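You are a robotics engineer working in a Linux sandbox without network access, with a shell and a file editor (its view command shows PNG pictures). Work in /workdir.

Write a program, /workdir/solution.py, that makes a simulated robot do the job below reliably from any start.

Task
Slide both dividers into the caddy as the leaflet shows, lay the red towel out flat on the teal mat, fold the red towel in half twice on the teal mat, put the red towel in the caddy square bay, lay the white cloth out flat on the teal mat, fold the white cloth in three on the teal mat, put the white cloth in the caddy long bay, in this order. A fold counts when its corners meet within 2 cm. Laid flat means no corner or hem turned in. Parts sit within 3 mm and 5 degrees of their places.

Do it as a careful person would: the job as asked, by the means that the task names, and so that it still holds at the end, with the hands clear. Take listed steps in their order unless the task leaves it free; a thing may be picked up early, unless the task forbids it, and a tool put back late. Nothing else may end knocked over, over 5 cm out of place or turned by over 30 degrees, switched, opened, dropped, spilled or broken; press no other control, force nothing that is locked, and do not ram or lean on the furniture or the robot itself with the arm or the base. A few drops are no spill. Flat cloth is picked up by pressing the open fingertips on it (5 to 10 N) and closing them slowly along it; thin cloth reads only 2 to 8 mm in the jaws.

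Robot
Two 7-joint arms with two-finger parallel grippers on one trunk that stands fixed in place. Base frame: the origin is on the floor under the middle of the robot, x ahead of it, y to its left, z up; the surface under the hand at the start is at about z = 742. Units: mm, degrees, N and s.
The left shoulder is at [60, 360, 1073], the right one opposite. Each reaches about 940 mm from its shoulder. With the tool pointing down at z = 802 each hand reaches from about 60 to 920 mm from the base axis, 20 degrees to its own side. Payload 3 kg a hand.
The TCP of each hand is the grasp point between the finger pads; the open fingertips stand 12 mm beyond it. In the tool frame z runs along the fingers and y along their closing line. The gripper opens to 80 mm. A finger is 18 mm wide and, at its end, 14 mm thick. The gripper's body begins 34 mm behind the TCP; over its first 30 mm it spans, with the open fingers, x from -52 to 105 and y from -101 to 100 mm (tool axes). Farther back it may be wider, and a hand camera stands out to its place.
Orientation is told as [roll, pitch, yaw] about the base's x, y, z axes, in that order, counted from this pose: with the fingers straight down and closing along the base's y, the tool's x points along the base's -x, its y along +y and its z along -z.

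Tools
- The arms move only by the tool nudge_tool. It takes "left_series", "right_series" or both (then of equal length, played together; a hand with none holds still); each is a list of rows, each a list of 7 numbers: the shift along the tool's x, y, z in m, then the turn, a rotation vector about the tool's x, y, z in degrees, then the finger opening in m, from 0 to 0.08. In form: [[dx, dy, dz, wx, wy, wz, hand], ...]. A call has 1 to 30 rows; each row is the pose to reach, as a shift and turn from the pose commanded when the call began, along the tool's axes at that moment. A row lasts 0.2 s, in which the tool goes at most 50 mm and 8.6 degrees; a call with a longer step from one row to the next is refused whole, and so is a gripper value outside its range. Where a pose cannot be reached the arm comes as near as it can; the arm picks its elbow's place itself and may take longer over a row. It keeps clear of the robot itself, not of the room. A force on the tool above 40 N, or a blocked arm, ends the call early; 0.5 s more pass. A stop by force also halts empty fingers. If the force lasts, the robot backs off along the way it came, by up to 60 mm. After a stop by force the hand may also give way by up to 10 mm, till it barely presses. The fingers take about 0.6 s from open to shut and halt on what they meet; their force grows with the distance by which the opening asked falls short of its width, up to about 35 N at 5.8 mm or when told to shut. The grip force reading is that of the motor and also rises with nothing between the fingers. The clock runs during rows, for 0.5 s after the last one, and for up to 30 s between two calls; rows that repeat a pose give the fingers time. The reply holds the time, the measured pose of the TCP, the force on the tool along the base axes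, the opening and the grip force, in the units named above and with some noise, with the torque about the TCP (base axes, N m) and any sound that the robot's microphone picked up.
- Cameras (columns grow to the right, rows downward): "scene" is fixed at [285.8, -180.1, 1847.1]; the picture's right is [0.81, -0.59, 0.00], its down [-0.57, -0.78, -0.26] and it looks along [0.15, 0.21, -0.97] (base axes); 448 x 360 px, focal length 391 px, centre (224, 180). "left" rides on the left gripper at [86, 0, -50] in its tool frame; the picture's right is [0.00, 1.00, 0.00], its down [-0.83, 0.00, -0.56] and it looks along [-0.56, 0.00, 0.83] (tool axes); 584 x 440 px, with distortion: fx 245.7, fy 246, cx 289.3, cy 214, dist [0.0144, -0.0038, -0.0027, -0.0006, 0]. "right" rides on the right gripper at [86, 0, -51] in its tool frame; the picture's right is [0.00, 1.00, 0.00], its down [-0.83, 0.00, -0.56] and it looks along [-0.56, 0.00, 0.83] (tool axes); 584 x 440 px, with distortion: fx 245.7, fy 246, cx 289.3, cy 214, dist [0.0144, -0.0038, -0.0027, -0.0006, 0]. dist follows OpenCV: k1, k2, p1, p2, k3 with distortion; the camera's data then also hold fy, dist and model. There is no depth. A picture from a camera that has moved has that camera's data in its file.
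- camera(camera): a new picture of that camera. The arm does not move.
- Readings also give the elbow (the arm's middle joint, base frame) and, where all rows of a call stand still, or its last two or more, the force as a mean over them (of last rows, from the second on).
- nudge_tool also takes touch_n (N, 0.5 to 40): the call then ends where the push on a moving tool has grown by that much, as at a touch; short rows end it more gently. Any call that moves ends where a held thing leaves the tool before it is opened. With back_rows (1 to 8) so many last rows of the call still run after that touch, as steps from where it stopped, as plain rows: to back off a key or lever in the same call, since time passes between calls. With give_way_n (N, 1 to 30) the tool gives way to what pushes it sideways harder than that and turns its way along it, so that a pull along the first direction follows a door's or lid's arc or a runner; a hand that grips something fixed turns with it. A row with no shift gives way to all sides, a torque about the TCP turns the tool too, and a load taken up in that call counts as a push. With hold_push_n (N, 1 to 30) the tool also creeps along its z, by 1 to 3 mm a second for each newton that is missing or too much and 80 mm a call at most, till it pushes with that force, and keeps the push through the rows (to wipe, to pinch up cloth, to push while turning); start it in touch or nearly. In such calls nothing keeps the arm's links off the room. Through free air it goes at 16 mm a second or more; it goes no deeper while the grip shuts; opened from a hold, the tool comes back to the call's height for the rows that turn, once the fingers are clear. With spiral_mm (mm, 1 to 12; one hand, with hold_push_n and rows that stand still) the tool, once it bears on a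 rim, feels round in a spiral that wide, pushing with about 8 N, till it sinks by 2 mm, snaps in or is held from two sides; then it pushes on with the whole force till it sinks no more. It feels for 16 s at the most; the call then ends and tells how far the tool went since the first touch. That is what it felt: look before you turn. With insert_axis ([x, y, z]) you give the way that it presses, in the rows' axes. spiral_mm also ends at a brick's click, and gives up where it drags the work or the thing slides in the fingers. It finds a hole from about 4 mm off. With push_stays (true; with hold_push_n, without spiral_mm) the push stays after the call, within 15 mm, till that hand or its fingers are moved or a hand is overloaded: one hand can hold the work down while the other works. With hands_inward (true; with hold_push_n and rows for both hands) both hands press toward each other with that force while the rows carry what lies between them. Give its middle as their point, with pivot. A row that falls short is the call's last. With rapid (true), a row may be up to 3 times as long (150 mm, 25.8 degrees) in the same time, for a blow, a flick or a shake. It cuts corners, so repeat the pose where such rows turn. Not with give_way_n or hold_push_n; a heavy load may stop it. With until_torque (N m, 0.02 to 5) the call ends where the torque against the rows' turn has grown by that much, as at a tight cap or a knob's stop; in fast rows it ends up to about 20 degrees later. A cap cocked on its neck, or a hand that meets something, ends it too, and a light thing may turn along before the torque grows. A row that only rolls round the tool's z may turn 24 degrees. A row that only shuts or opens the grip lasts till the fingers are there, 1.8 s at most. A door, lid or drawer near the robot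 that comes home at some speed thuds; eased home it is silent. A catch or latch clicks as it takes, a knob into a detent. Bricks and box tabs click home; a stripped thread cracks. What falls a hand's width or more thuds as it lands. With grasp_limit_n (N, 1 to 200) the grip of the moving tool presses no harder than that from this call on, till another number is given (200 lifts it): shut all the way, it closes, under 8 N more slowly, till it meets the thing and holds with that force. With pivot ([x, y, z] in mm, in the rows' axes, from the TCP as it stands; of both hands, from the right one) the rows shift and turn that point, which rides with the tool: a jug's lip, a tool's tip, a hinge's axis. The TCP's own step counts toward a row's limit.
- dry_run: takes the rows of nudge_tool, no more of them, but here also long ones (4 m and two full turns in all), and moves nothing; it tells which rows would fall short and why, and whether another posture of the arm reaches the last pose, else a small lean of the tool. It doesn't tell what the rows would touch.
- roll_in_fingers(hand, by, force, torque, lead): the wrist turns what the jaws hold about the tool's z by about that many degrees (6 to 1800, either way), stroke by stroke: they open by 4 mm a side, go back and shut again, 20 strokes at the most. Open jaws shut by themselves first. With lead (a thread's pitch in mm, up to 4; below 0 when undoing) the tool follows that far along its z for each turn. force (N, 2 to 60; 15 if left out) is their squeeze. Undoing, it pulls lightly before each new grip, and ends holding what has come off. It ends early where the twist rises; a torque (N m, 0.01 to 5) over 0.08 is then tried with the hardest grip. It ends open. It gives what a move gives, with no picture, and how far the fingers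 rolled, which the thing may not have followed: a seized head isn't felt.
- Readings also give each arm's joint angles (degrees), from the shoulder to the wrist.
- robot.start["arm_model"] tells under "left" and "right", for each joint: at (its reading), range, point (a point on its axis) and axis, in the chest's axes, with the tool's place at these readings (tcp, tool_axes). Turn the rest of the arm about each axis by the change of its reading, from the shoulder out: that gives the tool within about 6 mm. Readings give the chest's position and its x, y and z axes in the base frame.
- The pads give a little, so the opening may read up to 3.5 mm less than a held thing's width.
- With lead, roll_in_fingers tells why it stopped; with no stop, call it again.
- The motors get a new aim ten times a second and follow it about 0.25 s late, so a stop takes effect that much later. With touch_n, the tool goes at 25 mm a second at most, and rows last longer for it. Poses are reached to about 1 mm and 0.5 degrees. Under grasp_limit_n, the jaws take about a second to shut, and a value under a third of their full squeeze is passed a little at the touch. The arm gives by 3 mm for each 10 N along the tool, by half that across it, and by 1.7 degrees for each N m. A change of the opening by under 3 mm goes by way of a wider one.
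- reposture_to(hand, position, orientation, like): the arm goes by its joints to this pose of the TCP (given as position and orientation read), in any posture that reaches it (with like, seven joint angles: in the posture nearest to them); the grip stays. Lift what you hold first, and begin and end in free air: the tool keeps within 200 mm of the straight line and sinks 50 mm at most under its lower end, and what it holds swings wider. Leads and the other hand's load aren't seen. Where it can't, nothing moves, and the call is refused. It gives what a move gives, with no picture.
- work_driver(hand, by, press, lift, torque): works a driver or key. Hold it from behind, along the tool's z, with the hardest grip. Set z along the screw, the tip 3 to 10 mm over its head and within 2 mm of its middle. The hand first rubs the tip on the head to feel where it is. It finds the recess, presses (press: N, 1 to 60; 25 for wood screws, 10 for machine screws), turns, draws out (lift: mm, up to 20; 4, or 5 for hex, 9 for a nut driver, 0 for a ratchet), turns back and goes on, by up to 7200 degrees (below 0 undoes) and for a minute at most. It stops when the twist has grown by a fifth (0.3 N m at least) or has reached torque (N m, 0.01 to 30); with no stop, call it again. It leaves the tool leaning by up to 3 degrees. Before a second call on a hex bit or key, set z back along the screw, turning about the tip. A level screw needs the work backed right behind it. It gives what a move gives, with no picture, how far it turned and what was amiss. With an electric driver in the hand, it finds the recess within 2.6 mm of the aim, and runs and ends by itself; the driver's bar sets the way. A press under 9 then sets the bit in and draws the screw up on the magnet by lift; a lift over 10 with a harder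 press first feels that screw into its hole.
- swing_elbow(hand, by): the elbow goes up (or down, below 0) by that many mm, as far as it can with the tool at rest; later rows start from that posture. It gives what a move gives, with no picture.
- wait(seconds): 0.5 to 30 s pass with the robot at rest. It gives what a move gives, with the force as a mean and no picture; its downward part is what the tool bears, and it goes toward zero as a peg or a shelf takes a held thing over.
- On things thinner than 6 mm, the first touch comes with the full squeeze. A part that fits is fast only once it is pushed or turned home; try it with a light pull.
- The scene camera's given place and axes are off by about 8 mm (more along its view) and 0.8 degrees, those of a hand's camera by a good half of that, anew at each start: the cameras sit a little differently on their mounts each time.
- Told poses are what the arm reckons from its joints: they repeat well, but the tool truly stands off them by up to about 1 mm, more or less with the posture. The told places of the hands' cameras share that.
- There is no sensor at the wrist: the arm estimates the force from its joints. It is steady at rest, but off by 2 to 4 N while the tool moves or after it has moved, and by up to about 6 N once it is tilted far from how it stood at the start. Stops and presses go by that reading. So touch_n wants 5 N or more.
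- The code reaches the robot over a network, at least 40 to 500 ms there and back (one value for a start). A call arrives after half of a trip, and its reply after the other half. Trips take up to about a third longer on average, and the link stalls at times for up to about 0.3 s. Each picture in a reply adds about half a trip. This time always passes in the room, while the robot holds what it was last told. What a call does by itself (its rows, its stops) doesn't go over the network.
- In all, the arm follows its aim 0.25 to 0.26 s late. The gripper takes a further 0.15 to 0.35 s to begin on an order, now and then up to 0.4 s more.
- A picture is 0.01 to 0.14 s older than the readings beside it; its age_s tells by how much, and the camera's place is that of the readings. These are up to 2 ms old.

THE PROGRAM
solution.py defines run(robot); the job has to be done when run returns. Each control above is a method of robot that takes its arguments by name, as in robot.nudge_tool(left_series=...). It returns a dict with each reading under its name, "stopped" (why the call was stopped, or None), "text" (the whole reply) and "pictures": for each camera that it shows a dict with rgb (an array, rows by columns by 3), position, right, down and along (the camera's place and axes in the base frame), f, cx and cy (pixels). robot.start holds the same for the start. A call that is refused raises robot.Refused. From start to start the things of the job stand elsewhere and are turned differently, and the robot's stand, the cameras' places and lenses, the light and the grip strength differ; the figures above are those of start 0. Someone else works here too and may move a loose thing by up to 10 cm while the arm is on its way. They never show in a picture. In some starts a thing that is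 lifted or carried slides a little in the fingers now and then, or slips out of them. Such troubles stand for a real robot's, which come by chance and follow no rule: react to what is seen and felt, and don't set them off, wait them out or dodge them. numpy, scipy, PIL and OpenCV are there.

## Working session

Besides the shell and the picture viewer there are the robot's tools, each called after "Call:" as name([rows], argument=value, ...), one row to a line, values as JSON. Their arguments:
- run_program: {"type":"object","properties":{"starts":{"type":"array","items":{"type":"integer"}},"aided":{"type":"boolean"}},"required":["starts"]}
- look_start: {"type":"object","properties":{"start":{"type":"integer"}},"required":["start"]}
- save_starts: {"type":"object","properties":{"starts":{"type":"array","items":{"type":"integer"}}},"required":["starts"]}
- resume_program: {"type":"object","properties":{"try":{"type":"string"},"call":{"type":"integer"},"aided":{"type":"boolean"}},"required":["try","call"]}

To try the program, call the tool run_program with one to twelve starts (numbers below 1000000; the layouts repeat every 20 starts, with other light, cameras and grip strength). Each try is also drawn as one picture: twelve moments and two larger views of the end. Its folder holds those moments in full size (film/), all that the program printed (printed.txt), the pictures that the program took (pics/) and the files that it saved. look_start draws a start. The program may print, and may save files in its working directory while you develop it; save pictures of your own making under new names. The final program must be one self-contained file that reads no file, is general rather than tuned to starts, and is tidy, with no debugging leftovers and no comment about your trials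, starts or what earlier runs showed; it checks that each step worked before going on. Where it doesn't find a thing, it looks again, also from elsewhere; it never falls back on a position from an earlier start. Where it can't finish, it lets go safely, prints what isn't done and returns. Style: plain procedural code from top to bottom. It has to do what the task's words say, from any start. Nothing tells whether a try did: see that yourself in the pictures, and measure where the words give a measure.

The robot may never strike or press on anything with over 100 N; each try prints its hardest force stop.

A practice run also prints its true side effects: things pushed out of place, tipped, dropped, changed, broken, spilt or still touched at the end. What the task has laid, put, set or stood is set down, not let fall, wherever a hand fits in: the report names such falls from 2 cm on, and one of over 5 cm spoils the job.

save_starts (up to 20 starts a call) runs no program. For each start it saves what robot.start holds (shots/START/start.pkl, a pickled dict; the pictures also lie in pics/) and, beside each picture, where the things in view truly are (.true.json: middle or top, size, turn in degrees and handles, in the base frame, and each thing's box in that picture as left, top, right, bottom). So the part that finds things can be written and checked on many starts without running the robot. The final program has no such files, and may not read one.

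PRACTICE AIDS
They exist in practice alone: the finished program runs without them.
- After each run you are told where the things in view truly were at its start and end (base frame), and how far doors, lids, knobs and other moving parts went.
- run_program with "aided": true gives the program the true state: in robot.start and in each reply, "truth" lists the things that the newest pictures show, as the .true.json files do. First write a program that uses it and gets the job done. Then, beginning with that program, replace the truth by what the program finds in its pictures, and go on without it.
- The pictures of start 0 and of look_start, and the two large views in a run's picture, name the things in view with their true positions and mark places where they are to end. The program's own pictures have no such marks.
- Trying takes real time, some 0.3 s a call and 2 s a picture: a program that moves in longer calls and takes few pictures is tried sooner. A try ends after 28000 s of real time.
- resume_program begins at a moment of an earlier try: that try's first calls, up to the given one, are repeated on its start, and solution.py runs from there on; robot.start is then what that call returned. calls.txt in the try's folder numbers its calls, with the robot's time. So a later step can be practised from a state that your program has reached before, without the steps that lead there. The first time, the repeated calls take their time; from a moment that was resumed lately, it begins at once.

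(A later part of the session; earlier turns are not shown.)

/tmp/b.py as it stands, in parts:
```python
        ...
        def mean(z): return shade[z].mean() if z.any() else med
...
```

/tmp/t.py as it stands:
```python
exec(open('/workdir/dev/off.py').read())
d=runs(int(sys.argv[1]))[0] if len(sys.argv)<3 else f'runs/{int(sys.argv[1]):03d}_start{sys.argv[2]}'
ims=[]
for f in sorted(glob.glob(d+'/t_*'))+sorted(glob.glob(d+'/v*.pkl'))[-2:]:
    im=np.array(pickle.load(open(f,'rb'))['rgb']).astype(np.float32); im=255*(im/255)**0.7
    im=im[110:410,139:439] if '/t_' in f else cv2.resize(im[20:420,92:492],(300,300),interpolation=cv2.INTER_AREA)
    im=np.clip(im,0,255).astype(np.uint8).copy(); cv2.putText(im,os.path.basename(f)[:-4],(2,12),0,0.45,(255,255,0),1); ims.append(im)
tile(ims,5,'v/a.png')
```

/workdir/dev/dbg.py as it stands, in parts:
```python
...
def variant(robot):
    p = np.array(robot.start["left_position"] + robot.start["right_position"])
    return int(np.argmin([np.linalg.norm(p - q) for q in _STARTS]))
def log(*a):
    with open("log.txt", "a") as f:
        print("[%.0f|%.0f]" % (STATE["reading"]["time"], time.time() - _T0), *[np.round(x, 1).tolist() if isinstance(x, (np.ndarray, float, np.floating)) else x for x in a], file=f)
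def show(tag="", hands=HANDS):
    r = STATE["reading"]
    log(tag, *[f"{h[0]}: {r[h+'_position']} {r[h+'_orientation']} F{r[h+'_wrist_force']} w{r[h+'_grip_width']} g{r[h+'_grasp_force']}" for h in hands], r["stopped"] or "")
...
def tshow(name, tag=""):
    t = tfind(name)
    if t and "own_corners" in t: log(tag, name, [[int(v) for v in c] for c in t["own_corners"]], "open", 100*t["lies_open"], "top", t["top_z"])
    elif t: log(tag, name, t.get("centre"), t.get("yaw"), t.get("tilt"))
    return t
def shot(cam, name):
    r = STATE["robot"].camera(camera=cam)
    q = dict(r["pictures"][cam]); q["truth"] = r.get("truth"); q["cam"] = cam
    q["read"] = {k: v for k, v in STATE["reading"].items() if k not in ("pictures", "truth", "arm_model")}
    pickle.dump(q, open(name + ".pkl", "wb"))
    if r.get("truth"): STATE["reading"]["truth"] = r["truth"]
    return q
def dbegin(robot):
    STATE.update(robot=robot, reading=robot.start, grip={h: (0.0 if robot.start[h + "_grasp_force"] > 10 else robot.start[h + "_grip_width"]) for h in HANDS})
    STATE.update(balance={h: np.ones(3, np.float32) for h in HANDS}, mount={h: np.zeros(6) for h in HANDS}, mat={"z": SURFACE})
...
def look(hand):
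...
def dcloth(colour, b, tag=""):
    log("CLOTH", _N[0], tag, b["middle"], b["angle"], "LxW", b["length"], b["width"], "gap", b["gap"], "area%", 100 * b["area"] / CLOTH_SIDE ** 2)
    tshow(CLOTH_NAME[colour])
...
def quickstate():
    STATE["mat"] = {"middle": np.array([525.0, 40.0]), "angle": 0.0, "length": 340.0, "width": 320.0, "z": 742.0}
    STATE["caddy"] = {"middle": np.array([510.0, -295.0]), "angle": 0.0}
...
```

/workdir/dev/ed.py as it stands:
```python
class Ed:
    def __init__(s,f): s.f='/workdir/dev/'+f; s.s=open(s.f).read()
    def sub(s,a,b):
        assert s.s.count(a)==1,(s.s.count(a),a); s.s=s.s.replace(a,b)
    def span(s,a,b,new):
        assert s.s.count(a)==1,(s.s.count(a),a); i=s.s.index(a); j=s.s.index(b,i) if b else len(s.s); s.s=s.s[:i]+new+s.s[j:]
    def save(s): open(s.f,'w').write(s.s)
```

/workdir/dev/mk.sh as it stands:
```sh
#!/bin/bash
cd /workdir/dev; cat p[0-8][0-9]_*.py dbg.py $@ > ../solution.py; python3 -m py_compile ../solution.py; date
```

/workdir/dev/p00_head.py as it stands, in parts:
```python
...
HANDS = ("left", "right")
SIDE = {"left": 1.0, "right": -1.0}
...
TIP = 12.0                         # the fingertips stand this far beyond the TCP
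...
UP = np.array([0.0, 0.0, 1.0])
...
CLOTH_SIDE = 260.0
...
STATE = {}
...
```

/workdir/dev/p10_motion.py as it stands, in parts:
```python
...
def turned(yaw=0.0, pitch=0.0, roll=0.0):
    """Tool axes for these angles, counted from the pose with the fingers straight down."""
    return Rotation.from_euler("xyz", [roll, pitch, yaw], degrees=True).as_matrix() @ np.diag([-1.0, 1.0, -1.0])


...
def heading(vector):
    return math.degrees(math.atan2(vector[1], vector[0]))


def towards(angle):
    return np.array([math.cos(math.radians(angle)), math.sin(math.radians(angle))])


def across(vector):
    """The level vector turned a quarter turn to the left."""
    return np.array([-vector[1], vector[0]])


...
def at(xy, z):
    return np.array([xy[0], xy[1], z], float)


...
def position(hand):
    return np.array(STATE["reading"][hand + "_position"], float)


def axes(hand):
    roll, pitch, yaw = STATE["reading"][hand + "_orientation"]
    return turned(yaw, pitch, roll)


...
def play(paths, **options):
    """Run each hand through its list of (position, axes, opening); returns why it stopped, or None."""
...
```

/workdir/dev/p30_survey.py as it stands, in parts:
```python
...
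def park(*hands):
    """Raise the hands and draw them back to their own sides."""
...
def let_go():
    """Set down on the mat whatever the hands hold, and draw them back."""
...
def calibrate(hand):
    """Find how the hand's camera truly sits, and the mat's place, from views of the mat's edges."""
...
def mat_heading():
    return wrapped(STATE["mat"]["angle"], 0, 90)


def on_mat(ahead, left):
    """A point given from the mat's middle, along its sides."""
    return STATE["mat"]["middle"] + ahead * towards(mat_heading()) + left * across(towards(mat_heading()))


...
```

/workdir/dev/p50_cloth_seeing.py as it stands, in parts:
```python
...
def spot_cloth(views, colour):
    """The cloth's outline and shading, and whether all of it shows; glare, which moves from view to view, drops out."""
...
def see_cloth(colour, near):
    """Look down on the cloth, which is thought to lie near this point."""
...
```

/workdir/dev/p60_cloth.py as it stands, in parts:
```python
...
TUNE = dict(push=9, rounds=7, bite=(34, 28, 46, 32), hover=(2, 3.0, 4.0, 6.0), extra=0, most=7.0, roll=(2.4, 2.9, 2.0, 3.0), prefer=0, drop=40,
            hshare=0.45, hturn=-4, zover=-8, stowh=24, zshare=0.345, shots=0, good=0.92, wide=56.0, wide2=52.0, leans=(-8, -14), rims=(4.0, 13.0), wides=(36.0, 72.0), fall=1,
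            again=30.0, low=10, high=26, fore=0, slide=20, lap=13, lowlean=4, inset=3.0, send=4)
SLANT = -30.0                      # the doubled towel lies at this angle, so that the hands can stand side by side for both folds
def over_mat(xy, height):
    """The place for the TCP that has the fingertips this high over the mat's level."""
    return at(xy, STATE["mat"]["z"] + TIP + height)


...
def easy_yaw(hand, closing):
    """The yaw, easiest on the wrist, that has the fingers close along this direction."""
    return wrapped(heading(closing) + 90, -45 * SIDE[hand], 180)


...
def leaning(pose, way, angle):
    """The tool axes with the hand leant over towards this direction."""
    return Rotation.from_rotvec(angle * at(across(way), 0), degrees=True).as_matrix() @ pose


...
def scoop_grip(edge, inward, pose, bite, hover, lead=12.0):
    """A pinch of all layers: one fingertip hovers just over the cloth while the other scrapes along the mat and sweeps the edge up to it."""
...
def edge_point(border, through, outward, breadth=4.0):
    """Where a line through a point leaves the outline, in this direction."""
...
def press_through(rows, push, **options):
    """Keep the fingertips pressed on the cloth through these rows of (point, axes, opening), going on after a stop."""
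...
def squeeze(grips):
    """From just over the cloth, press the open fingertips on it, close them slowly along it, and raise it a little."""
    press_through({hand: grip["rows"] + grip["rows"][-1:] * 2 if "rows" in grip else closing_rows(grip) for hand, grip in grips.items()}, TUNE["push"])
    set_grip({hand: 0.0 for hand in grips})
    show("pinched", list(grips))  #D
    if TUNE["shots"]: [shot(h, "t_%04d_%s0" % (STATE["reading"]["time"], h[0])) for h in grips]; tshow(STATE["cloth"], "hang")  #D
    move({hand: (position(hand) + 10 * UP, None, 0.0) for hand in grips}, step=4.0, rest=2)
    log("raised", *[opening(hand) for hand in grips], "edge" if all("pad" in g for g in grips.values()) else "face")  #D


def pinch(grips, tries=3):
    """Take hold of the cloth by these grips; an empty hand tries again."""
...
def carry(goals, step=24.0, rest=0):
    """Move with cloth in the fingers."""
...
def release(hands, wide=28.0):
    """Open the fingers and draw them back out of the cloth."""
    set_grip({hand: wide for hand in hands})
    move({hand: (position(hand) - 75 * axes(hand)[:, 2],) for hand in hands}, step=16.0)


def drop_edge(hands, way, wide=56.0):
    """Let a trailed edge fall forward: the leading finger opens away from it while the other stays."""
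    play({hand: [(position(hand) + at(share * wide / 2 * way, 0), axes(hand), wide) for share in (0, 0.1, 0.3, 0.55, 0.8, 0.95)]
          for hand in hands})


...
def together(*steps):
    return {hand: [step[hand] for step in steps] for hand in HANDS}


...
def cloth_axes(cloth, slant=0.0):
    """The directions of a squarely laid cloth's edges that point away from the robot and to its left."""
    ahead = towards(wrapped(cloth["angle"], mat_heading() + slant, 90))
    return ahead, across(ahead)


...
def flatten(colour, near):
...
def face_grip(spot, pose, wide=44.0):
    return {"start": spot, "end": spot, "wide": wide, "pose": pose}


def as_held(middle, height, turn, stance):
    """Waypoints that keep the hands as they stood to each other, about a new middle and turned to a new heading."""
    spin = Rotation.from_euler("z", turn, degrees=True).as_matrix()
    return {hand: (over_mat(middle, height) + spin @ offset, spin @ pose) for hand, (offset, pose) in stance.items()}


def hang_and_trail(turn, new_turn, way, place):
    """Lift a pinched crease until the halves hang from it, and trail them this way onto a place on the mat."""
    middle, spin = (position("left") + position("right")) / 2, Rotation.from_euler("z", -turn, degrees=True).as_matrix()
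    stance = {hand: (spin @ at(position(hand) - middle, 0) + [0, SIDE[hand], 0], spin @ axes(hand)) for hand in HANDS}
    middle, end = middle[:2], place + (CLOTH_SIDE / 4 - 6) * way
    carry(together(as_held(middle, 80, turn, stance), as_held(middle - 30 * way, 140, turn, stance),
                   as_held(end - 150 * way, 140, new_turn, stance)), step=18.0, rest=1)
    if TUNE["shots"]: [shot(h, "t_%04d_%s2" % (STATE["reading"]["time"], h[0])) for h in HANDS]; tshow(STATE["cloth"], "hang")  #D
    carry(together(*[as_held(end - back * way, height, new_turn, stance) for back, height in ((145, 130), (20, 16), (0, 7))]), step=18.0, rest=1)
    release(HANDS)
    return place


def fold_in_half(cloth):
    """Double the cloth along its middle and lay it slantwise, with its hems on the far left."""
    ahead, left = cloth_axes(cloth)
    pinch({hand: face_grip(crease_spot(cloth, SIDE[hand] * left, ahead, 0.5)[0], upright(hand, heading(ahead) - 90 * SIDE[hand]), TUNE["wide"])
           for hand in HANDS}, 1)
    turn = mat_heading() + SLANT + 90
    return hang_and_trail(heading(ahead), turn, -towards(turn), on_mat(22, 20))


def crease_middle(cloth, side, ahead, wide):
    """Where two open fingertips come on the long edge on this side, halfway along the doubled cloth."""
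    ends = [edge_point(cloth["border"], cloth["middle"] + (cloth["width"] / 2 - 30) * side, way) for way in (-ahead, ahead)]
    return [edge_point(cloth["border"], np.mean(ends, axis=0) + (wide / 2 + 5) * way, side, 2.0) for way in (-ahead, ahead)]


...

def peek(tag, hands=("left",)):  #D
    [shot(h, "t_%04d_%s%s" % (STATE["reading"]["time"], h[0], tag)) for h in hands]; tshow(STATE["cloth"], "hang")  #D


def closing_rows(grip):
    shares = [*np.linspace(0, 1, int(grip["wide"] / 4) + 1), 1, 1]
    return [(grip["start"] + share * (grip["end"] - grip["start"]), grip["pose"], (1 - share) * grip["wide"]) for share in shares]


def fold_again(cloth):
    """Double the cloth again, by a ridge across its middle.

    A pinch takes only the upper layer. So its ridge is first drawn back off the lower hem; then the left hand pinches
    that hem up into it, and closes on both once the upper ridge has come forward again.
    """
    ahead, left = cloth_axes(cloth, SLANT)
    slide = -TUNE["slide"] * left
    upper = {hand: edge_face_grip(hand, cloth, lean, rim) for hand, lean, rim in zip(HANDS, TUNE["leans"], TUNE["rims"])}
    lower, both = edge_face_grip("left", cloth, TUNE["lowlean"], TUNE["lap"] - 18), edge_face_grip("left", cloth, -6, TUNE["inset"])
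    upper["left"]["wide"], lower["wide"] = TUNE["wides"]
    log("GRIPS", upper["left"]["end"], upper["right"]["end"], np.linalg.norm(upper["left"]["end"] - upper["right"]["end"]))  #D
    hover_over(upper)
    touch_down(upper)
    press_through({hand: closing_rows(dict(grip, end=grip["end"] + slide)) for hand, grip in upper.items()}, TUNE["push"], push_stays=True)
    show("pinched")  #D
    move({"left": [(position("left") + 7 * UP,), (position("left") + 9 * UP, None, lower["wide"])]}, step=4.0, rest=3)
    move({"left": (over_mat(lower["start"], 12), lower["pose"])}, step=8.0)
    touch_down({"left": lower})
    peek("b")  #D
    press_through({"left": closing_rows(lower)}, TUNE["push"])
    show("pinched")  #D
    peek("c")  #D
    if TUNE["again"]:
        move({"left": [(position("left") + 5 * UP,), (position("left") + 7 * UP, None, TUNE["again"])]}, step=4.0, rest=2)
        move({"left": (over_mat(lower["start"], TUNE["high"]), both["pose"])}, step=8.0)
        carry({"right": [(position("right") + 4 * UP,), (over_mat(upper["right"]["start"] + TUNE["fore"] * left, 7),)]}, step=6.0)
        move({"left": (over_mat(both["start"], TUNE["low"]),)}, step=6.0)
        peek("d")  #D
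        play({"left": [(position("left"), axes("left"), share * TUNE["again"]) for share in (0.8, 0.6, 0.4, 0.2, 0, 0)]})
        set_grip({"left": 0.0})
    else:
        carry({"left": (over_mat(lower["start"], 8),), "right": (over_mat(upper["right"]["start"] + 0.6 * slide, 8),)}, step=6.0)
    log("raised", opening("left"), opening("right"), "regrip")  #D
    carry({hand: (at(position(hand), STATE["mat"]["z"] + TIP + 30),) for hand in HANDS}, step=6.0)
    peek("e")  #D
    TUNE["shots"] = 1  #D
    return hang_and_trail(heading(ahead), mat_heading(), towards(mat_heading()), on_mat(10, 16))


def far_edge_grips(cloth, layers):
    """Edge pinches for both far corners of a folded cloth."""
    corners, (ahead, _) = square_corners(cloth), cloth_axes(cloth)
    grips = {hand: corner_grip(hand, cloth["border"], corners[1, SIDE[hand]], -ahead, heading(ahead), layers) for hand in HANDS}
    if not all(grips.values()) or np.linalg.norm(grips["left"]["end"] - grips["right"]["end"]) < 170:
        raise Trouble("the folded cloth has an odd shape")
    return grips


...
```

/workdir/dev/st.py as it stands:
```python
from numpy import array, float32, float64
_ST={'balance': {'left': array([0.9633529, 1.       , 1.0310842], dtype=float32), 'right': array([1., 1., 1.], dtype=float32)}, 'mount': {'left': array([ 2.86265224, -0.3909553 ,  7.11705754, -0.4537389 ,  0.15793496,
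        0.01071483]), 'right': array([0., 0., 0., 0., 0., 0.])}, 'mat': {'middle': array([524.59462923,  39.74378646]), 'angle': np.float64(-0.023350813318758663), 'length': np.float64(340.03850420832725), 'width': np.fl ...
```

```bash
cd /workdir; for s in 0 2 3 5 6 9 10 11 4 12 14 16; do echo "== $s"; grep -E "VAR|F1|F2|red towel|raised" runs/030_start$s/log.txt | sed -n '/VAR/p;/ F1 /,/ F2 /p' | cut -c1-210; done 2>/dev/null | head -90; ls runs/030_start0 | head -40; grep -n "^TUNE" -A3 dev/old_p60_i.txt
```

```text
== 0
[86|106] VAR red {'bite': (34, 28, 36, 30), 'hover': (2, 3.0, 4, 6.0), 'extra': 0, 'most': 7, 'tilt': 10, 'foldh': 16, 'fall': 1, 'wide2': 50.0, 'hands': 2}
[296|588] CLOTH 9 F1 [515.9, 45.8] 44.7 LxW 269.4 130.6 gap 11.1 area% 47.9
[296|588]  red towel [[569, 182, 754], [387, 0, 757], [388, 3, 745], [566, 178, 746]] open 52.0 top 758.0
[311|620] hang red towel [[547, 168, 753], [387, 12, 755], [388, 3, 743], [559, 166, 742]] open 51.0 top 760.0
[313|628] raised 2.2 edge
[332|687] hang red towel [[543, 169, 756], [388, 11, 757], [388, 3, 743], [561, 169, 747]] open 50.0 top 770.0
[334|694] raised 1.8 edge
[338|712] hang red towel [[465, 87, 809], [388, 10, 757], [388, 3, 743], [582, 95, 743]] open 39.0 top 812.0
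[342|731] hang red towel [[400, 23, 764], [386, 3, 757], [388, 3, 743], [540, 35, 764]] open 28.0 top 776.0
[365|774] CLOTH 10 F2 [471.8, 0.7] 46.1 LxW 151.7 133.4 gap 17.9 area% 25.5
== 2
[76|93] VAR red {'bite': (34, 34, 36, 30), 'hover': (2, 3.0, 4, 6.0), 'extra': 0, 'most': 7, 'tilt': 10, 'foldh': 16, 'fall': 1, 'wide2': 50.0, 'hands': 2}
[282|592] CLOTH 9 F1 [522.8, 43.5] 44.4 LxW 270.9 128.9 gap 11.9 area% 47.7
[282|592]  red towel [[572, 184, 744], [391, 3, 756], [394, 6, 743], [593, 159, 743]] open 53.0 top 759.0
[296|624] hang red towel [[554, 158, 751], [401, 24, 761], [394, 6, 743], [592, 159, 744]] open 49.0 top 769.0
[298|630] raised 2.9 edge
[315|683] hang red towel [[549, 158, 756], [401, 24, 761], [394, 6, 743], [592, 160, 747]] open 46.0 top 770.0
[317|689] raised 1.8 edge
[320|706] hang red towel [[477, 84, 803], [401, 24, 761], [394, 6, 743], [595, 68, 743]] open 36.0 top 826.0
[323|722] hang red towel [[416, 25, 764], [397, 24, 758], [394, 6, 743], [539, 24, 771]] open 26.0 top 783.0
[340|754] CLOTH 10 F2 [478.3, 8.5] 34.7 LxW 140.7 137.5 gap 18.0 area% 24.0
== 3
[72|86] VAR red {'bite': (34, 24, 36, 38), 'hover': (2, 3.4, 4, 6.0), 'extra': 8, 'most': 7, 'tilt': 10, 'foldh': 16, 'fall': 1, 'wide2': 50.0, 'hands': 1}
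[262|504] CLOTH 9 F1 [515.9, 46.0] 44.3 LxW 269.2 134.3 gap 10.3 area% 49.1
[262|504]  red towel [[570, 179, 756], [384, 2, 751], [385, 0, 743], [564, 174, 748]] open 53.0 top 756.0
[275|532] hang red towel [[549, 171, 756], [389, 27, 746], [385, 0, 743], [560, 172, 742]] open 52.0 top 760.0
[277|538] raised 2.0 edge
[294|593] hang red towel [[544, 174, 758], [389, 25, 746], [387, -3, 743], [563, 173, 745]] open 50.0 top 775.0
[296|598] raised 2.0 edge
[299|612] hang red towel [[461, 90, 813], [389, 25, 745], [387, -3, 743], [583, 77, 743]] open 37.0 top 827.0
[301|626] hang red towel [[393, 24, 767], [389, 25, 745], [387, -3, 743], [542, 21, 765]] open 26.0 top 778.0
[318|657] CLOTH 10 F2 [463.9, 3.0] 40.4 LxW 138.2 135.3 gap 14.0 area% 24.1
== 5
[80|90] VAR red {'bite': (34, 28, 36, 30), 'hover': (2, 3.0, 4, 6.0), 'extra': 0, 'most': 7, 'tilt': 0, 'foldh': 10, 'fall': 1, 'wide2': 56.0, 'hands': 2}
[280|539] CLOTH 9 F1 [514.7, 49.2] 45.0 LxW 268.5 135.1 gap 13.1 area% 48.6
[280|539]  red towel [[570, 183, 758], [399, 3, 760], [383, 2, 743], [567, 177, 751]] open 53.0 top 760.0
[294|570] hang red towel [[541, 170, 758], [400, 17, 757], [383, 2, 743], [556, 170, 742]] open 51.0 top 759.0
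[297|577] raised 2.2 edge
[315|630] hang red towel [[535, 174, 759], [401, 16, 757], [385, 1, 743], [565, 171, 745]] open 49.0 top 773.0
[317|637] raised 2.5 edge
[320|651] hang red towel [[458, 93, 813], [401, 16, 757], [385, 1, 743], [568, 65, 743]] open 34.0 top 823.0
[324|666] hang red towel [[393, 30, 764], [390, 17, 750], [385, 1, 743], [519, 26, 765]] open 25.0 top 780.0
[340|702] CLOTH 10 F2 [466.4, 3.4] -49.4 LxW 135.7 126.5 gap 20.0 area% 22.2
== 6
[76|91] VAR red {'bite': (34, 34, 36, 30), 'hover': (2, 3.0, 4, 6.0), 'extra': 0, 'most': 7, 'tilt': 0, 'foldh': 10, 'fall': 1, 'wide2': 56.0, 'hands': 1}
[271|542] CLOTH 9 F1 [518.1, 48.9] 44.0 LxW 269.5 133.8 gap 13.2 area% 48.6
[271|542]  red towel [[571, 184, 756], [387, 4, 745], [385, -1, 743], [566, 175, 750]] open 53.0 top 757.0
[284|571] hang red towel [[548, 162, 743], [387, 10, 745], [385, -1, 743], [555, 166, 743]] open 51.0 top 758.0
[286|577] raised 3.0 edge
[303|635] hang red towel [[546, 162, 748], [389, 11, 746], [387, -1, 743], [572, 170, 747]] open 49.0 top 773.0
[306|641] raised 3.0 edge
[308|657] hang red towel [[470, 88, 797], [389, 11, 745], [387, -1, 743], [543, 91, 803]] open 33.0 top 827.0
[311|672] hang red towel [[408, 29, 749], [389, 4, 746], [387, -1, 743], [457, 10, 796]] open 25.0 top 796.0
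[327|702] CLOTH 10 F2 [467.7, -0.6] -48.8 LxW 136.5 129.6 gap 12.2 area% 23.6
== 9
[77|87] VAR red {'bite': (34, 24, 36, 38), 'hover': (2, 3.4, 4, 6.0), 'extra': 8, 'most': 7, 'tilt': 0, 'foldh': 10, 'fall': 1, 'wide2': 56.0, 'hands': 2}
== 10
[82|94] VAR red {'bite': (34, 30, 36, 38), 'hover': (2, 2.4, 4, 6.0), 'extra': 0, 'most': 4, 'tilt': 0, 'foldh': 10, 'fall': 1, 'wide2': 56.0, 'hands': 2}
[262|516] CLOTH 8 F1 [518.0, 48.7] 46.2 LxW 266.7 134.9 gap 23.3 area% 46.0
[262|516]  red towel [[577, 173, 757], [390, 2, 748], [385, 0, 743], [573, 169, 745]] open 51.0 top 763.0
[276|546] hang red towel [[559, 155, 750], [398, 19, 744], [385, 0, 743], [570, 165, 742]] open 50.0 top 764.0
[279|553] raised 2.3 edge
[297|612] hang red towel [[555, 156, 757], [400, 18, 744], [387, -1, 743], [572, 165, 745]] open 48.0 top 770.0
[300|619] raised 7.3 edge
[303|634] hang red towel [[476, 81, 806], [400, 19, 744], [387, -1, 743], [557, 55, 752]] open 33.0 top 819.0
[306|647] hang red towel [[411, 18, 757], [394, 17, 746], [387, -1, 743], [513, 6, 769]] open 24.0 top 785.0
[323|682] CLOTH 9 F2 [469.3, 1.2] -48.0 LxW 136.9 123.1 gap 16.7 area% 22.9
== 11
[83|96] VAR red {'bite': (34, 28, 36, 30), 'hover': (2, 3.0, 4, 6.0), 'extra': 0, 'most': 7, 'tilt': 22, 'foldh': 18, 'fall': 0, 'wide2': 24.0, 'hands': 1}
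[287|576] CLOTH 9 F1 [516.7, 48.3] 45.2 LxW 267.5 132.6 gap 13.1 area% 48.6
[287|576]  red towel [[571, 181, 757], [388, 3, 744], [385, -2, 743], [565, 175, 752]] open 54.0 top 758.0
[301|607] hang red towel [[552, 163, 744], [394, 23, 743], [385, -2, 746], [557, 171, 742]] open 50.0 top 764.0
[304|614] raised 2.0 edge
[321|674] hang red towel [[550, 163, 750], [395, 23, 743], [387, -4, 745], [567, 174, 747]] open 49.0 top 780.0
[324|680] raised 3.6 edge
[327|697] hang red towel [[472, 84, 802], [395, 23, 743], [387, -4, 745], [485, 86, 824]] open 35.0 top 830.0
[330|716] hang red towel [[408, 20, 758], [394, 23, 743], [387, -4, 744], [416, 24, 784]] open 27.0 top 784.0
[347|743] CLOTH 10 F2 [470.3, 7.4] -45.6 LxW 134.8 132.7 gap 17.9 area% 24.1
== 4
[81|94] VAR red {'bite': (34, 30, 36, 38), 'hover': (2, 2.4, 4, 6.0), 'extra': 0, 'most': 4, 'tilt': 10, 'foldh': 16, 'fall': 1, 'wide2': 50.0, 'hands': 2}
[299|613] CLOTH 9 F1 [526.2, 48.8] 43.2 LxW 267.0 128.6 gap 20.4 area% 46.3
[299|613]  red towel [[579, 187, 751], [390, 10, 748], [395, 7, 743], [585, 119, 743]] open 50.0 top 764.0
[313|635] hang red towel [[554, 164, 743], [390, 10, 748], [395, 7, 743], [585, 119, 743]] open 49.0 top 767.0
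[316|641] raised 1.8 edge
[334|698] hang red towel [[555, 160, 743], [390, 10, 749], [395, 6, 743], [585, 119, 743]] open 48.0 top 772.0
[336|704] raised 0.0 edge
[346|737] hang red towel [[555, 160, 743], [390, 10, 749], [395, 6, 743], [585, 119, 743]] open 47.0 top 772.0
[348|744] raised 0.0 edge
[358|774] hang red towel [[555, 160, 743], [390, 10, 749], [395, 6, 743], [583, 119, 744]] open 47.0 top 770.0
calls.txt
film
film.png
log.txt
m_0337_l2.pkl
m_0337_r2.pkl
pics
printed.txt
solution.py
t_0310_l0.pkl
t_0331_r0.pkl
t_0341_l2.pkl
t_0341_r2.pkl
t_0379_l0.pkl
t_0400_r0.pkl
t_0406_l1.pkl
t_0406_r1.pkl
v001.pkl
v002.pkl
v003.pkl
v004.pkl
v005.pkl
v006.pkl
v007.pkl
v008.pkl
v009.pkl
v010.pkl
5:TUNE = dict(push=9, rounds=7, bite=(34, 28, 36, 34), hover=(2, 3.0, 4.0, 6.0), extra=0, most=7.0, hands=2, insets4=(16, 17), wide2=56.0, both=0, first='left', roll=(2.4, 2.9, 2.0, 3.0), tilt=10, over=0, prefer=0, drop=40, foldh=18,
6-            hshare=0.45, hturn=-4, zover=-8, stowh=24, fall=1, zshare=0.345, shots=0, insets=(13, 14), stow=1, good=0.92)
7-SLANT = 45.0                       # the doubled towel lies at this angle, so that the hands can stand side by side for both folds
8-
```

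```bash
cd /workdir/dev; python3 - <<'E'
from ed import Ed
e=Ed('p60_cloth.py')
e.sub('again=30.0, low=10, high=26, fore=0, slide=20, lap=13, lowlean=4, inset=3.0, send=4)',
      'send=4, depth=18.0, skew=45.0, dig=2.0, way2="over", tilt=12, foldh=22, over=4, rlean=-8, llean=-19, rin=9.0, rgrip="scoop", lgrip="straddle", rbite=26.0, lbite=30.0, back=0)')
e.sub('on_mat(22, 20))','on_mat(-2, 20))')
e.span('def crease_middle(','def peek(','''def straddle_grip(hand, tip, along, inward, reach, skew=45.0):
    """A pinch of all layers at a corner: the fingertips scrape along the bare mat and push its two edges up between them.

    along and inward are the directions of the two edges; skew is the angle from the first of them to the closing line.
    """
    cos, sin = towards(skew)
    closing, deeper = cos * along - sin * inward, sin * along + cos * inward
    met = [tip + reach * cos * along, tip + reach * sin * inward]
    start, end = np.mean(met, axis=0) - 9 * deeper, met[0] + met[1] - tip - 9 * deeper
    pose = leaning(turned(easy_yaw(hand, closing)), deeper, TUNE["dig"])
    widths = np.linspace(80, 0, 21)
    return {"start": start, "end": end, "wide": 80.0, "pose": pose, "pad": 0,
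            "rows": [(start + max(1 - width / reach, 0) * (end - start), pose, width) for width in widths]}


def wide_scoop(edge, inward, pose, bite, thick):
    rows = []
    for outer, inner, hover in np.column_stack([np.interp(np.arange(21), (0, 7, 14, 20), values) for values in
                                                ((-10, 14, 20, bite), (70, 70, 44, bite), (thick, thick, thick + 2, thick + 2))]):
        lean = min(math.degrees(math.asin(hover / (inner - outer + 14))), TUNE["most"])
        rows.append((edge + (inner + outer) / 2 * inward, leaning(pose, inward, -lean), inner - outer))
    return {"start": rows[0][0], "end": rows[-1][0], "wide": rows[0][2], "bite": bite, "pose": rows[0][1], "rows": rows, "pad": 0}


def true_corner(cloth, a, b, ahead):
    """Where the two edges of a squarely laid cloth meet at its far or near (a), left or right (b) corner."""
    outward = np.array([a * ahead, b * across(ahead)])
    offsets = cloth["border"] @ outward.T
    depths = offsets[np.argmax(offsets.sum(axis=1))] - offsets
    return np.array([np.percentile(offsets[(depths[:, 1 - k] > 8) & (depths[:, 1 - k] < 36) & (depths[:, k] < 25), k], 75) for k in (0, 1)]) @ outward


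''')
e.span('def fold_again(','def far_edge_grips(','''def fold_again(cloth):
    """Take the near end of the doubled cloth by both corners and lay it on the far end."""
    ahead, left = cloth_axes(cloth, SLANT)
    turn = heading(ahead)
    tips = {(a, b): true_corner(cloth, a, b, ahead) for a in (1, -1) for b in (1, -1)}
    reach = 2 * (TUNE["depth"] + 9)
    if TUNE["lgrip"] == "straddle":
        hems = straddle_grip("left", tips[-1, 1], ahead, -left, reach, TUNE["skew"])
        bites = {"left": reach * towards(TUNE["skew"])[0], "right": TUNE["rbite"]}
        inset = reach * towards(TUNE["skew"])[1] - 18
    else:
        inset, bites = 13.0, {"left": TUNE["lbite"], "right": TUNE["rbite"]}
        hems = wide_scoop(tips[-1, 1] - inset * left, ahead, turned(turn - 90), TUNE["lbite"], 2.4)
    park("right")
    pinch({"left": hems}, 1)
    pose = turned(turn - 90, TUNE["llean"])
    held = {"left": tips[-1, 1] + bites["left"] * ahead - inset * left}
    carry({"left": (at(held["left"], STATE["mat"]["z"] + 14) - TIP * pose[:, 2], pose)}, step=8.0)
    show("turned"); peek("a")  #D
    pose = turned(turn + 90, TUNE["rlean"])
    edge = tips[-1, -1] + TUNE["rin"] * left - (TIP * pose[:, 2])[:2]
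    crease = scoop_grip(edge, ahead, pose, TUNE["rbite"], 4.0) if TUNE["rgrip"] == "scoop" else face_grip(edge + 34 * ahead, pose, 40.0)
    pinch({"right": crease}, 2)
    held["right"] = tips[-1, -1] + bites["right"] * ahead + TUNE["rin"] * left
    ends = {hand: held[hand] + tips[1, SIDE[hand]] - tips[-1, SIDE[hand]] + (TUNE["over"] - 2 * bites[hand]) * ahead for hand in HANDS}
    log("GAP", np.linalg.norm(held["left"] - held["right"]), np.linalg.norm(ends["left"] - ends["right"]))  #D

    def stance(spots, height, tilt=0.0):
        poses = {hand: leaning(turned(turn - 90 * SIDE[hand], -15), ahead, tilt) for hand in HANDS}
        return {hand: (at(spots[hand], STATE["mat"]["z"] + height) - TIP * pose[:, 2], pose) for hand, pose in poses.items()}

    if TUNE["way2"] == "over":
        low = TUNE["foldh"]
        steps = [stance({hand: held[hand] + share * (ends[hand] - held[hand]) for hand in HANDS}, height, lean * TUNE["tilt"])
                 for share, height, lean in ((0.12, 36, 0.2), (0.35, 60, 0.6), (0.55, 62, 0.9), (0.8, max(42, low + 8), 1), (0.97, low + 4, 1), (1, low, 1))]
        carry(together(*steps[:3]), step=16.0, rest=1)
        show("mid"); peek("b")  #D
        carry(together(*steps[3:]), step=16.0, rest=1)
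        show("end"); peek("c", HANDS)  #D
        if TUNE["fall"]:
            drop_edge(HANDS, ahead, 50.0)
        release(HANDS, 50.0)
        return cloth["middle"] + CLOTH_SIDE / 4 * ahead
    hang = CLOTH_SIDE - np.mean(list(bites.values()))
    steps = [stance({hand: held[hand] + along * ahead for hand in HANDS}, height)
             for along, height in ((15, 40), (30, 150), (30, hang + 25), (40, hang + 2), (75, hang - 22), (178, hang - 128),
                                   (160, hang - 138), (105, 50), (72 - TUNE["back"], 16), (66 - TUNE["back"], 9))]
    carry(together(*steps[:3]), step=18.0, rest=3)
    show("up"); peek("b")  #D
    carry(together(*steps[3:6]), step=16.0, rest=1)
    show("half"); peek("c")  #D
    carry(together(*steps[6:]), step=16.0, rest=1)
    show("end"); peek("d", HANDS)  #D
    release(HANDS, 44.0)
    return cloth["middle"] - 20 * ahead


''')
e.save()
E
cat > e30.py <<'E'
def run(robot):
    dbegin(robot); STATE.update(_ST); STATE['mat']['z']=742.0; STATE['cloth']='red towel'
    cloth=spot_cloth([look('left')],'red'); dcloth('red',cloth)
    cloth=see_cloth('red',fold_in_half(cloth)); dcloth('red',cloth,'F1')
    TUNE['shots']=1
    cloth=see_cloth('red',fold_again(cloth)); dcloth('red',cloth,'F2')
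E
./mk.sh st.py e30.py; python3 undefined.py
```

```text
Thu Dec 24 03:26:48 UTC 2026
TUNE missing set() unused {'wide2', 'leans', 'wides', 'rims'}
```

Call:
resume_program(try="032_start0", call=83, aided=true)

```text
start 0: the program ran to its end; ended at 320 s after 54 calls; force stops 5, the hardest at 40 N; side effects: none; picture: runs/040_start0/film.png
truly, at the start (base frame, mm): long divider middle [510.0, 476.0, 769.0], turned -90.0 degrees; short divider middle [510.0, 417.0, 769.0], turned -90.0 degrees; red towel middle [449.0, 309.0, 756.0], its own corners [[382.0, 377.0, 753.0], [386.0, 242.0, 742.0], [508.0, 230.0, 749.0], [533.0, 359.0, 741.0]], 31% lying open; teal mat top [525.0, 40.0, 742.0], turned -90.0 degrees; caddy square bay top [457.0, -232.0, 744.0], turned -90.0 degrees; white cloth middle [624.0, 300.0, 755.0], its own corners [[575.0, 381.0, 741.0], [577.0, 242.0, 741.0], [705.0, 211.0, 741.0], [681.0, 391.0, 741.0]], 36% lying open; caddy long bay top [510.0, -382.0, 744.0], turned -90.0 degrees; caddy middle [510.0, -295.0, 760.0], turned -90.0 degrees; leaflet middle [883.0, -29.0, 873.0], turned -98.0 degrees
truly, at the end (base frame, mm): long divider middle [510.0, 476.0, 769.0], turned -90.0 degrees; short divider middle [510.0, 417.0, 769.0], turned -90.0 degrees; red towel middle [581.0, 14.0, 751.0], its own corners [[616.0, 60.0, 758.0], [643.0, 50.0, 743.0], [646.0, 46.0, 749.0], [683.0, 5.0, 745.0]], 28% lying open; teal mat top [525.0, 40.0, 742.0], turned -90.0 degrees; caddy square bay top [457.0, -232.0, 744.0], turned -90.0 degrees; white cloth middle [624.0, 300.0, 755.0], its own corners [[575.0, 381.0, 741.0], [577.0, 242.0, 741.0], [705.0, 211.0, 741.0], [681.0, 391.0, 741.0]], 36% lying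 open; caddy long bay top [510.0, -382.0, 744.0], turned -90.0 degrees; caddy middle [510.0, -295.0, 760.0], turned -90.0 degrees; leaflet middle [883.0, -29.0, 873.0], turned -98.0 degrees
```

```bash
cd /workdir; cut -c1-260 runs/040_start0/log.txt; python3 /tmp/t.py 40
```

```text
[199|4] look 1 left run <module>
[199|4] CLOTH 1  [505.9, 59.6] -90.0 LxW 265.0 262.0 gap 12.2 area% 94.6
[199|4]  red towel [[373, 194, 743], [376, -65, 743], [631, -66, 750], [633, 186, 744]] open 100.0 top 750.0
[203|10] swung left [5, 6, 19, 137, -14, 40, -54] 
[206|14] swung right [19, 14, 16, 125, -13, 45, -44] 
[223|96] pinched l: [504.6, 169.5, 756.8] [0.0, 7.9, -90.1] F[-0.1, -0.6, 3.5] w2.6 g11.4 r: [504.0, -56.0, 757.0] [-0.4, 6.9, 90.3] F[0.7, 0.5, 9.7] w2.8 g13.4 
[225|111] raised 2.6 2.8 face
[242|181] swung right [-8, -28, -9, 156, -5, 51, -43] 
[246|190] look 2 left look_down see_cloth
[246|190] CLOTH 2 F1 [515.7, 55.7] -30.6 LxW 271.3 132.7 gap 14.3 area% 48.2
[246|190]  red towel [[425, 173, 743], [652, 46, 743], [653, 46, 752], [435, 169, 746]] open 53.0 top 760.0
[250|194] swung left [24, 0, 4, 146, -1, 40, -45] 
[257|207] JOLT l: [433.6, 155.2, 754.4] [0.0, 2.3, -75.6] F[-0.5, -0.4, -0.6] w79.8 g0.1 stopped in row 4 (left hand): the force on the tool passed its limit at 40 N (the readings are from after the stop); the commanded pose is now the measured one
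[260|212] JOLT l: [433.8, 154.7, 754.2] [0.0, 2.0, -75.6] F[-0.2, -0.2, -0.1] w71.8 g0.1 stopped in row 8 (left hand): the force on the tool passed its limit at 40 N (the readings are from after the stop); the commanded pose is now the measured one
[261|215] JOLT l: [434.0, 155.2, 754.2] [0.0, 2.0, -75.6] F[-0.2, -0.6, -0.5] w75.6 g0.0 stopped in row 1 (left hand): the force on the tool passed its limit at 40 N (the readings are from after the stop); the commanded pose is now the measured one
[264|220] JOLT l: [434.9, 154.6, 754.6] [0.0, 1.6, -75.6] F[0.2, -1.8, -0.4] w60.4 g0.0 stopped in row 10 (left hand): the force on the tool passed its limit at 40 N (the readings are from after the stop); the commanded pose is now the measured one
[268|231] JOLT l: [434.1, 154.4, 754.5] [-0.1, 1.9, -75.7] F[-1.2, -0.1, 1.2] w41.2 g0.1 stopped in row 11 (left hand): the force on the tool passed its limit at 40 N (the readings are from after the stop); the commanded pose is now the measured one
[270|244] pinched l: [434.1, 154.7, 754.6] [0.0, 2.0, -75.8] F[0.0, 0.0, -0.7] w2.4 g35.3 
[270|248] hang red towel [[430, 173, 744], [646, 54, 743], [648, 53, 752], [434, 157, 765]] open 50.0 top 765.0
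[273|264] raised 2.4 edge
[276|281] turned l: [453.8, 138.9, 768.0] [0.3, -19.0, -120.4] F[-1.1, -1.4, -1.0] w2.2 g35.1 r: [409.5, -470.1, 1011.9] [-0.1, -0.1, 30.3] F[0.0, 0.8, 1.1] w27.6 g0.1 
[276|286] hang red towel [[461, 151, 751], [646, 54, 743], [648, 53, 752], [458, 145, 777]] open 47.0 top 789.0
[280|302] swung right [39, 2, 13, 146, -11, 22, 4] 
[291|368] pinched r: [397.2, 59.5, 757.4] [-6.8, -8.1, 60.3] F[-5.8, 1.1, 10.0] w2.2 g35.5 
[291|372] hang red towel [[461, 151, 751], [643, 50, 743], [642, 47, 752], [458, 145, 777]] open 45.0 top 789.0
[294|388] raised 2.2 edge
[294|388] GAP 92.9 101.2
[297|408] mid l: [544.6, 87.8, 814.7] [-11.1, -14.4, -117.6] F[-1.6, -1.4, -0.6] w2.2 g34.9 r: [500.8, -5.8, 815.3] [11.1, -14.7, 56.5] F[-0.7, -0.2, 0.6] w2.2 g34.9 
[297|412] hang red towel [[550, 102, 800], [643, 50, 743], [643, 47, 753], [549, 92, 824]] open 30.0 top 828.0
[300|436] end l: [617.4, 47.0, 774.9] [-12.5, -14.9, -117.6] F[-2.0, -2.3, 0.0] w2.2 g34.7 r: [584.1, -54.0, 775.5] [12.3, -14.6, 56.4] F[0.1, 0.3, 2.2] w2.2 g35.0 
[300|446] hang red towel [[623, 62, 760], [643, 50, 743], [645, 46, 752], [623, 52, 784]] open 22.0 top 788.0
[312|481] swung right [-8, -28, -9, 155, -5, 51, -43] 
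[318|491] swung left [20, 36, 11, 68, 3, 93, 29] 
[320|494] look 3 left look_down see_cloth
[320|494] CLOTH 3 F2 [586.2, 9.6] -40.9 LxW 150.4 132.5 gap 29.2 area% 24.5
[320|494]  red towel [[616, 60, 758], [643, 50, 743], [646, 46, 749], [683, 5, 745]] open 28.0 top 781.0
```

View /workdir/v/a.png

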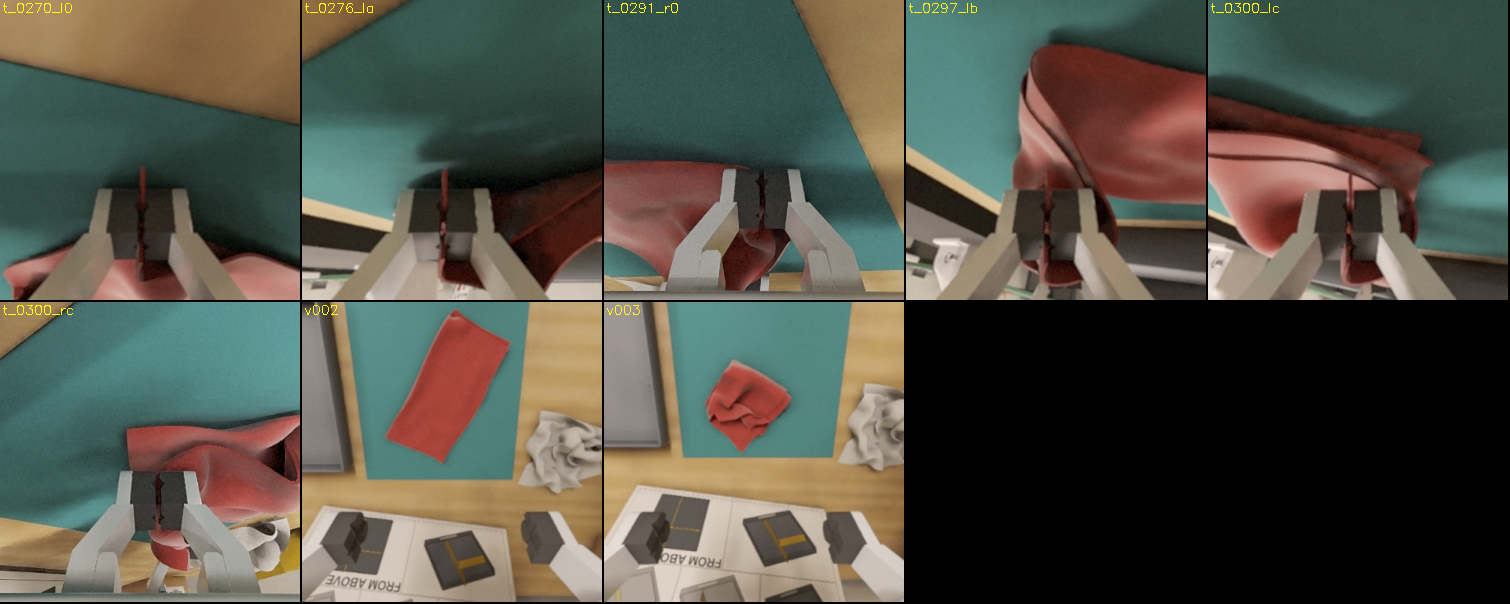

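```bash
cd /workdir/dev; python3 - <<'E'
from ed import Ed
e=Ed('p60_cloth.py')
e.sub('wide2=52.0, leans=(-8, -14), rims=(4.0, 13.0), wides=(36.0, 72.0), fall=1,','fall=1, plain=1, shake=0, cbite=26.0, fall2=0,')
e.sub('''    press_through({hand: grip["rows"] + grip["rows"][-1:] * 2 if "rows" in grip else closing_rows(grip) for hand, grip in grips.items()}, TUNE["push"])
''','''    if all(grip.get("plain") for grip in grips.values()):
        why = play({hand: [(over_mat(grip["start"], height), grip["pose"], 80.0) for height in (4, 2, 1, 0, -1)]
                    + [(over_mat(xy, -1.3), pose, width) for xy, pose, width in grip["rows"] + grip["rows"][-1:] * 2] for hand, grip in grips.items()})
        if why: show("JOLT plain", list(grips))  #D
    else:
        press_through({hand: grip["rows"] + grip["rows"][-1:] * 2 if "rows" in grip else closing_rows(grip) for hand, grip in grips.items()}, TUNE["push"])
''')
e.sub('''"wide": 80.0, "pose": pose, "pad": 0,''','''"wide": 80.0, "pose": pose, "pad": 0, "plain": TUNE["plain"],''')
e.sub('''        if TUNE["fall"]:
            drop_edge(HANDS, ahead, 50.0)
        release(HANDS, 50.0)''','''        if TUNE["fall2"]:
            drop_edge(HANDS, ahead, 36.0)
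        release(HANDS, 40.0)''')
e.sub('''    if TUNE["shots"]: [shot(h, "t_%04d_%s2" % (STATE["reading"]["time"], h[0])) for h in HANDS]; tshow(STATE["cloth"], "hang")  #D
    carry(together(*[as_held(end''','''    if TUNE["shake"]:
        play({hand: [(position(hand) + rise * UP, axes(hand), 0.0) for rise in (70, 10, 90, 10, 90, 10, 0, 0)] for hand in HANDS}, rapid=True)
    if TUNE["shots"]: peek("2")  #D
    carry(together(*[as_held(end''')
e.sub('def far_edge_grips(','''def fold_single(cloth):
    ahead, left = cloth_axes(cloth, SLANT)
    near, far = (edge_point(cloth["border"], cloth["middle"], way) for way in (-ahead, ahead))
    bite = TUNE["lbite"]
    grip = wide_scoop(near, ahead, turned(heading(ahead) - 90), bite, 2.4)
    park("right")
    pinch({"left": grip}, 1)
    held, end = near + bite * ahead, far + (TUNE["over"] - bite) * ahead
    steps = [(over_mat(held + share * (end - held), height), leaning(turned(heading(ahead) - 90), ahead, lean * TUNE["tilt"]))
             for share, height, lean in ((0.08, 42, 0.2), (0.3, 78, 0.6), (0.55, 80, 0.9), (0.8, 50, 1), (0.97, TUNE["foldh"] + 4, 1), (1, TUNE["foldh"], 1))]
    carry({"left": steps[:3]}, step=16.0, rest=1)
    peek("b")  #D
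    carry({"left": steps[3:]}, step=16.0, rest=1)
    peek("c")  #D
    release(["left"], 40.0)
    return cloth["middle"] + CLOTH_SIDE / 4 * ahead


def straighten(cloth):
    """Lift the folded cloth by both ends of its last crease, so that the layers hang straight, and trail it onto the mat."""
    ahead, left = cloth_axes(cloth, SLANT)
    through = edge_point(cloth["border"], cloth["middle"], -ahead) + 22 * ahead
    ends = {hand: edge_point(cloth["border"], through, SIDE[hand] * left) for hand in HANDS}
    middle, gap = (ends["left"] + ends["right"]) / 2, max(np.linalg.norm(ends["left"] - ends["right"]) - 26, 98)
    grips = {}
    for hand in HANDS:
        pose = turned(heading(ahead) - 90 * SIDE[hand], -8)
        edge = edge_point(cloth["border"], middle + SIDE[hand] * (gap / 2 - 4) * left, -ahead) + 4 * SIDE[hand] * left
        grips[hand] = scoop_grip(edge - (TIP * pose[:, 2])[:2], ahead, pose, TUNE["cbite"], 5.0)
    log("REHANG", gap, grips["left"]["end"], grips["right"]["end"])  #D
    pinch(grips, 1)
    return hang_and_trail(heading(ahead), mat_heading(), towards(mat_heading()), on_mat(10, 16))


def far_edge_grips(''')
e.save()
E
cat > e32.py <<'E'
def run(robot):
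    dbegin(robot); v=variant(robot)
    k=[0,2,3,5,6,9,10,11,4,12,14,16].index(v)
    quickstate()
    var=[dict(way2='hang'),dict(way2='hang',depth=14.0,skew=35.0),dict(way2='hang',lgrip='wide'),dict(way2='hang',depth=22.0,skew=38.0,dig=4.0),
         dict(way2='hang',lgrip='wide',lbite=24.0),dict(way2='hang',depth=14.0,rgrip='face'),
         dict(way2='over',depth=16.0),dict(way2='over',lgrip='wide'),dict(way2='one',shake=1),dict(way2='over',depth=14.0,skew=35.0,shake=1,foldh=14),
         dict(way2='over',lgrip='wide',shake=1,cbite=32.0),dict(way2='one',lbite=24.0,foldh=30,shake=1,cbite=22.0)][k]
    TUNE.update(prefer=1.0,rounds=4,good=0.925); STATE['cloth']='red towel'
    park('right'); calibrate('left')
    log('VAR','red',var)
    try:
        cloth=flatten('red',np.array([450.0,310.0]))
        for _ in range(2):
            try: near=fold_in_half(cloth); break
            except Trouble as t: log('TROUBLE',t); let_go(); cloth=see_cloth('red',cloth['middle']); dcloth('red',cloth)
        cloth=see_cloth('red',near); dcloth('red',cloth,'F1')
        TUNE.update(var,shots=1)
        cloth=see_cloth('red',(fold_single if var['way2']=='one' else fold_again)(cloth)); dcloth('red',cloth,'F2')
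        if var['way2']!='hang':
            cloth=see_cloth('red',straighten(cloth)); dcloth('red',cloth,'END')
    except Trouble as t:
        print('FAILED',t); log('FAILED',t); show()
E
./mk.sh e32.py; python3 undefined.py
```

```text
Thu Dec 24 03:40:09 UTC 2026
TUNE missing set() unused set()
```

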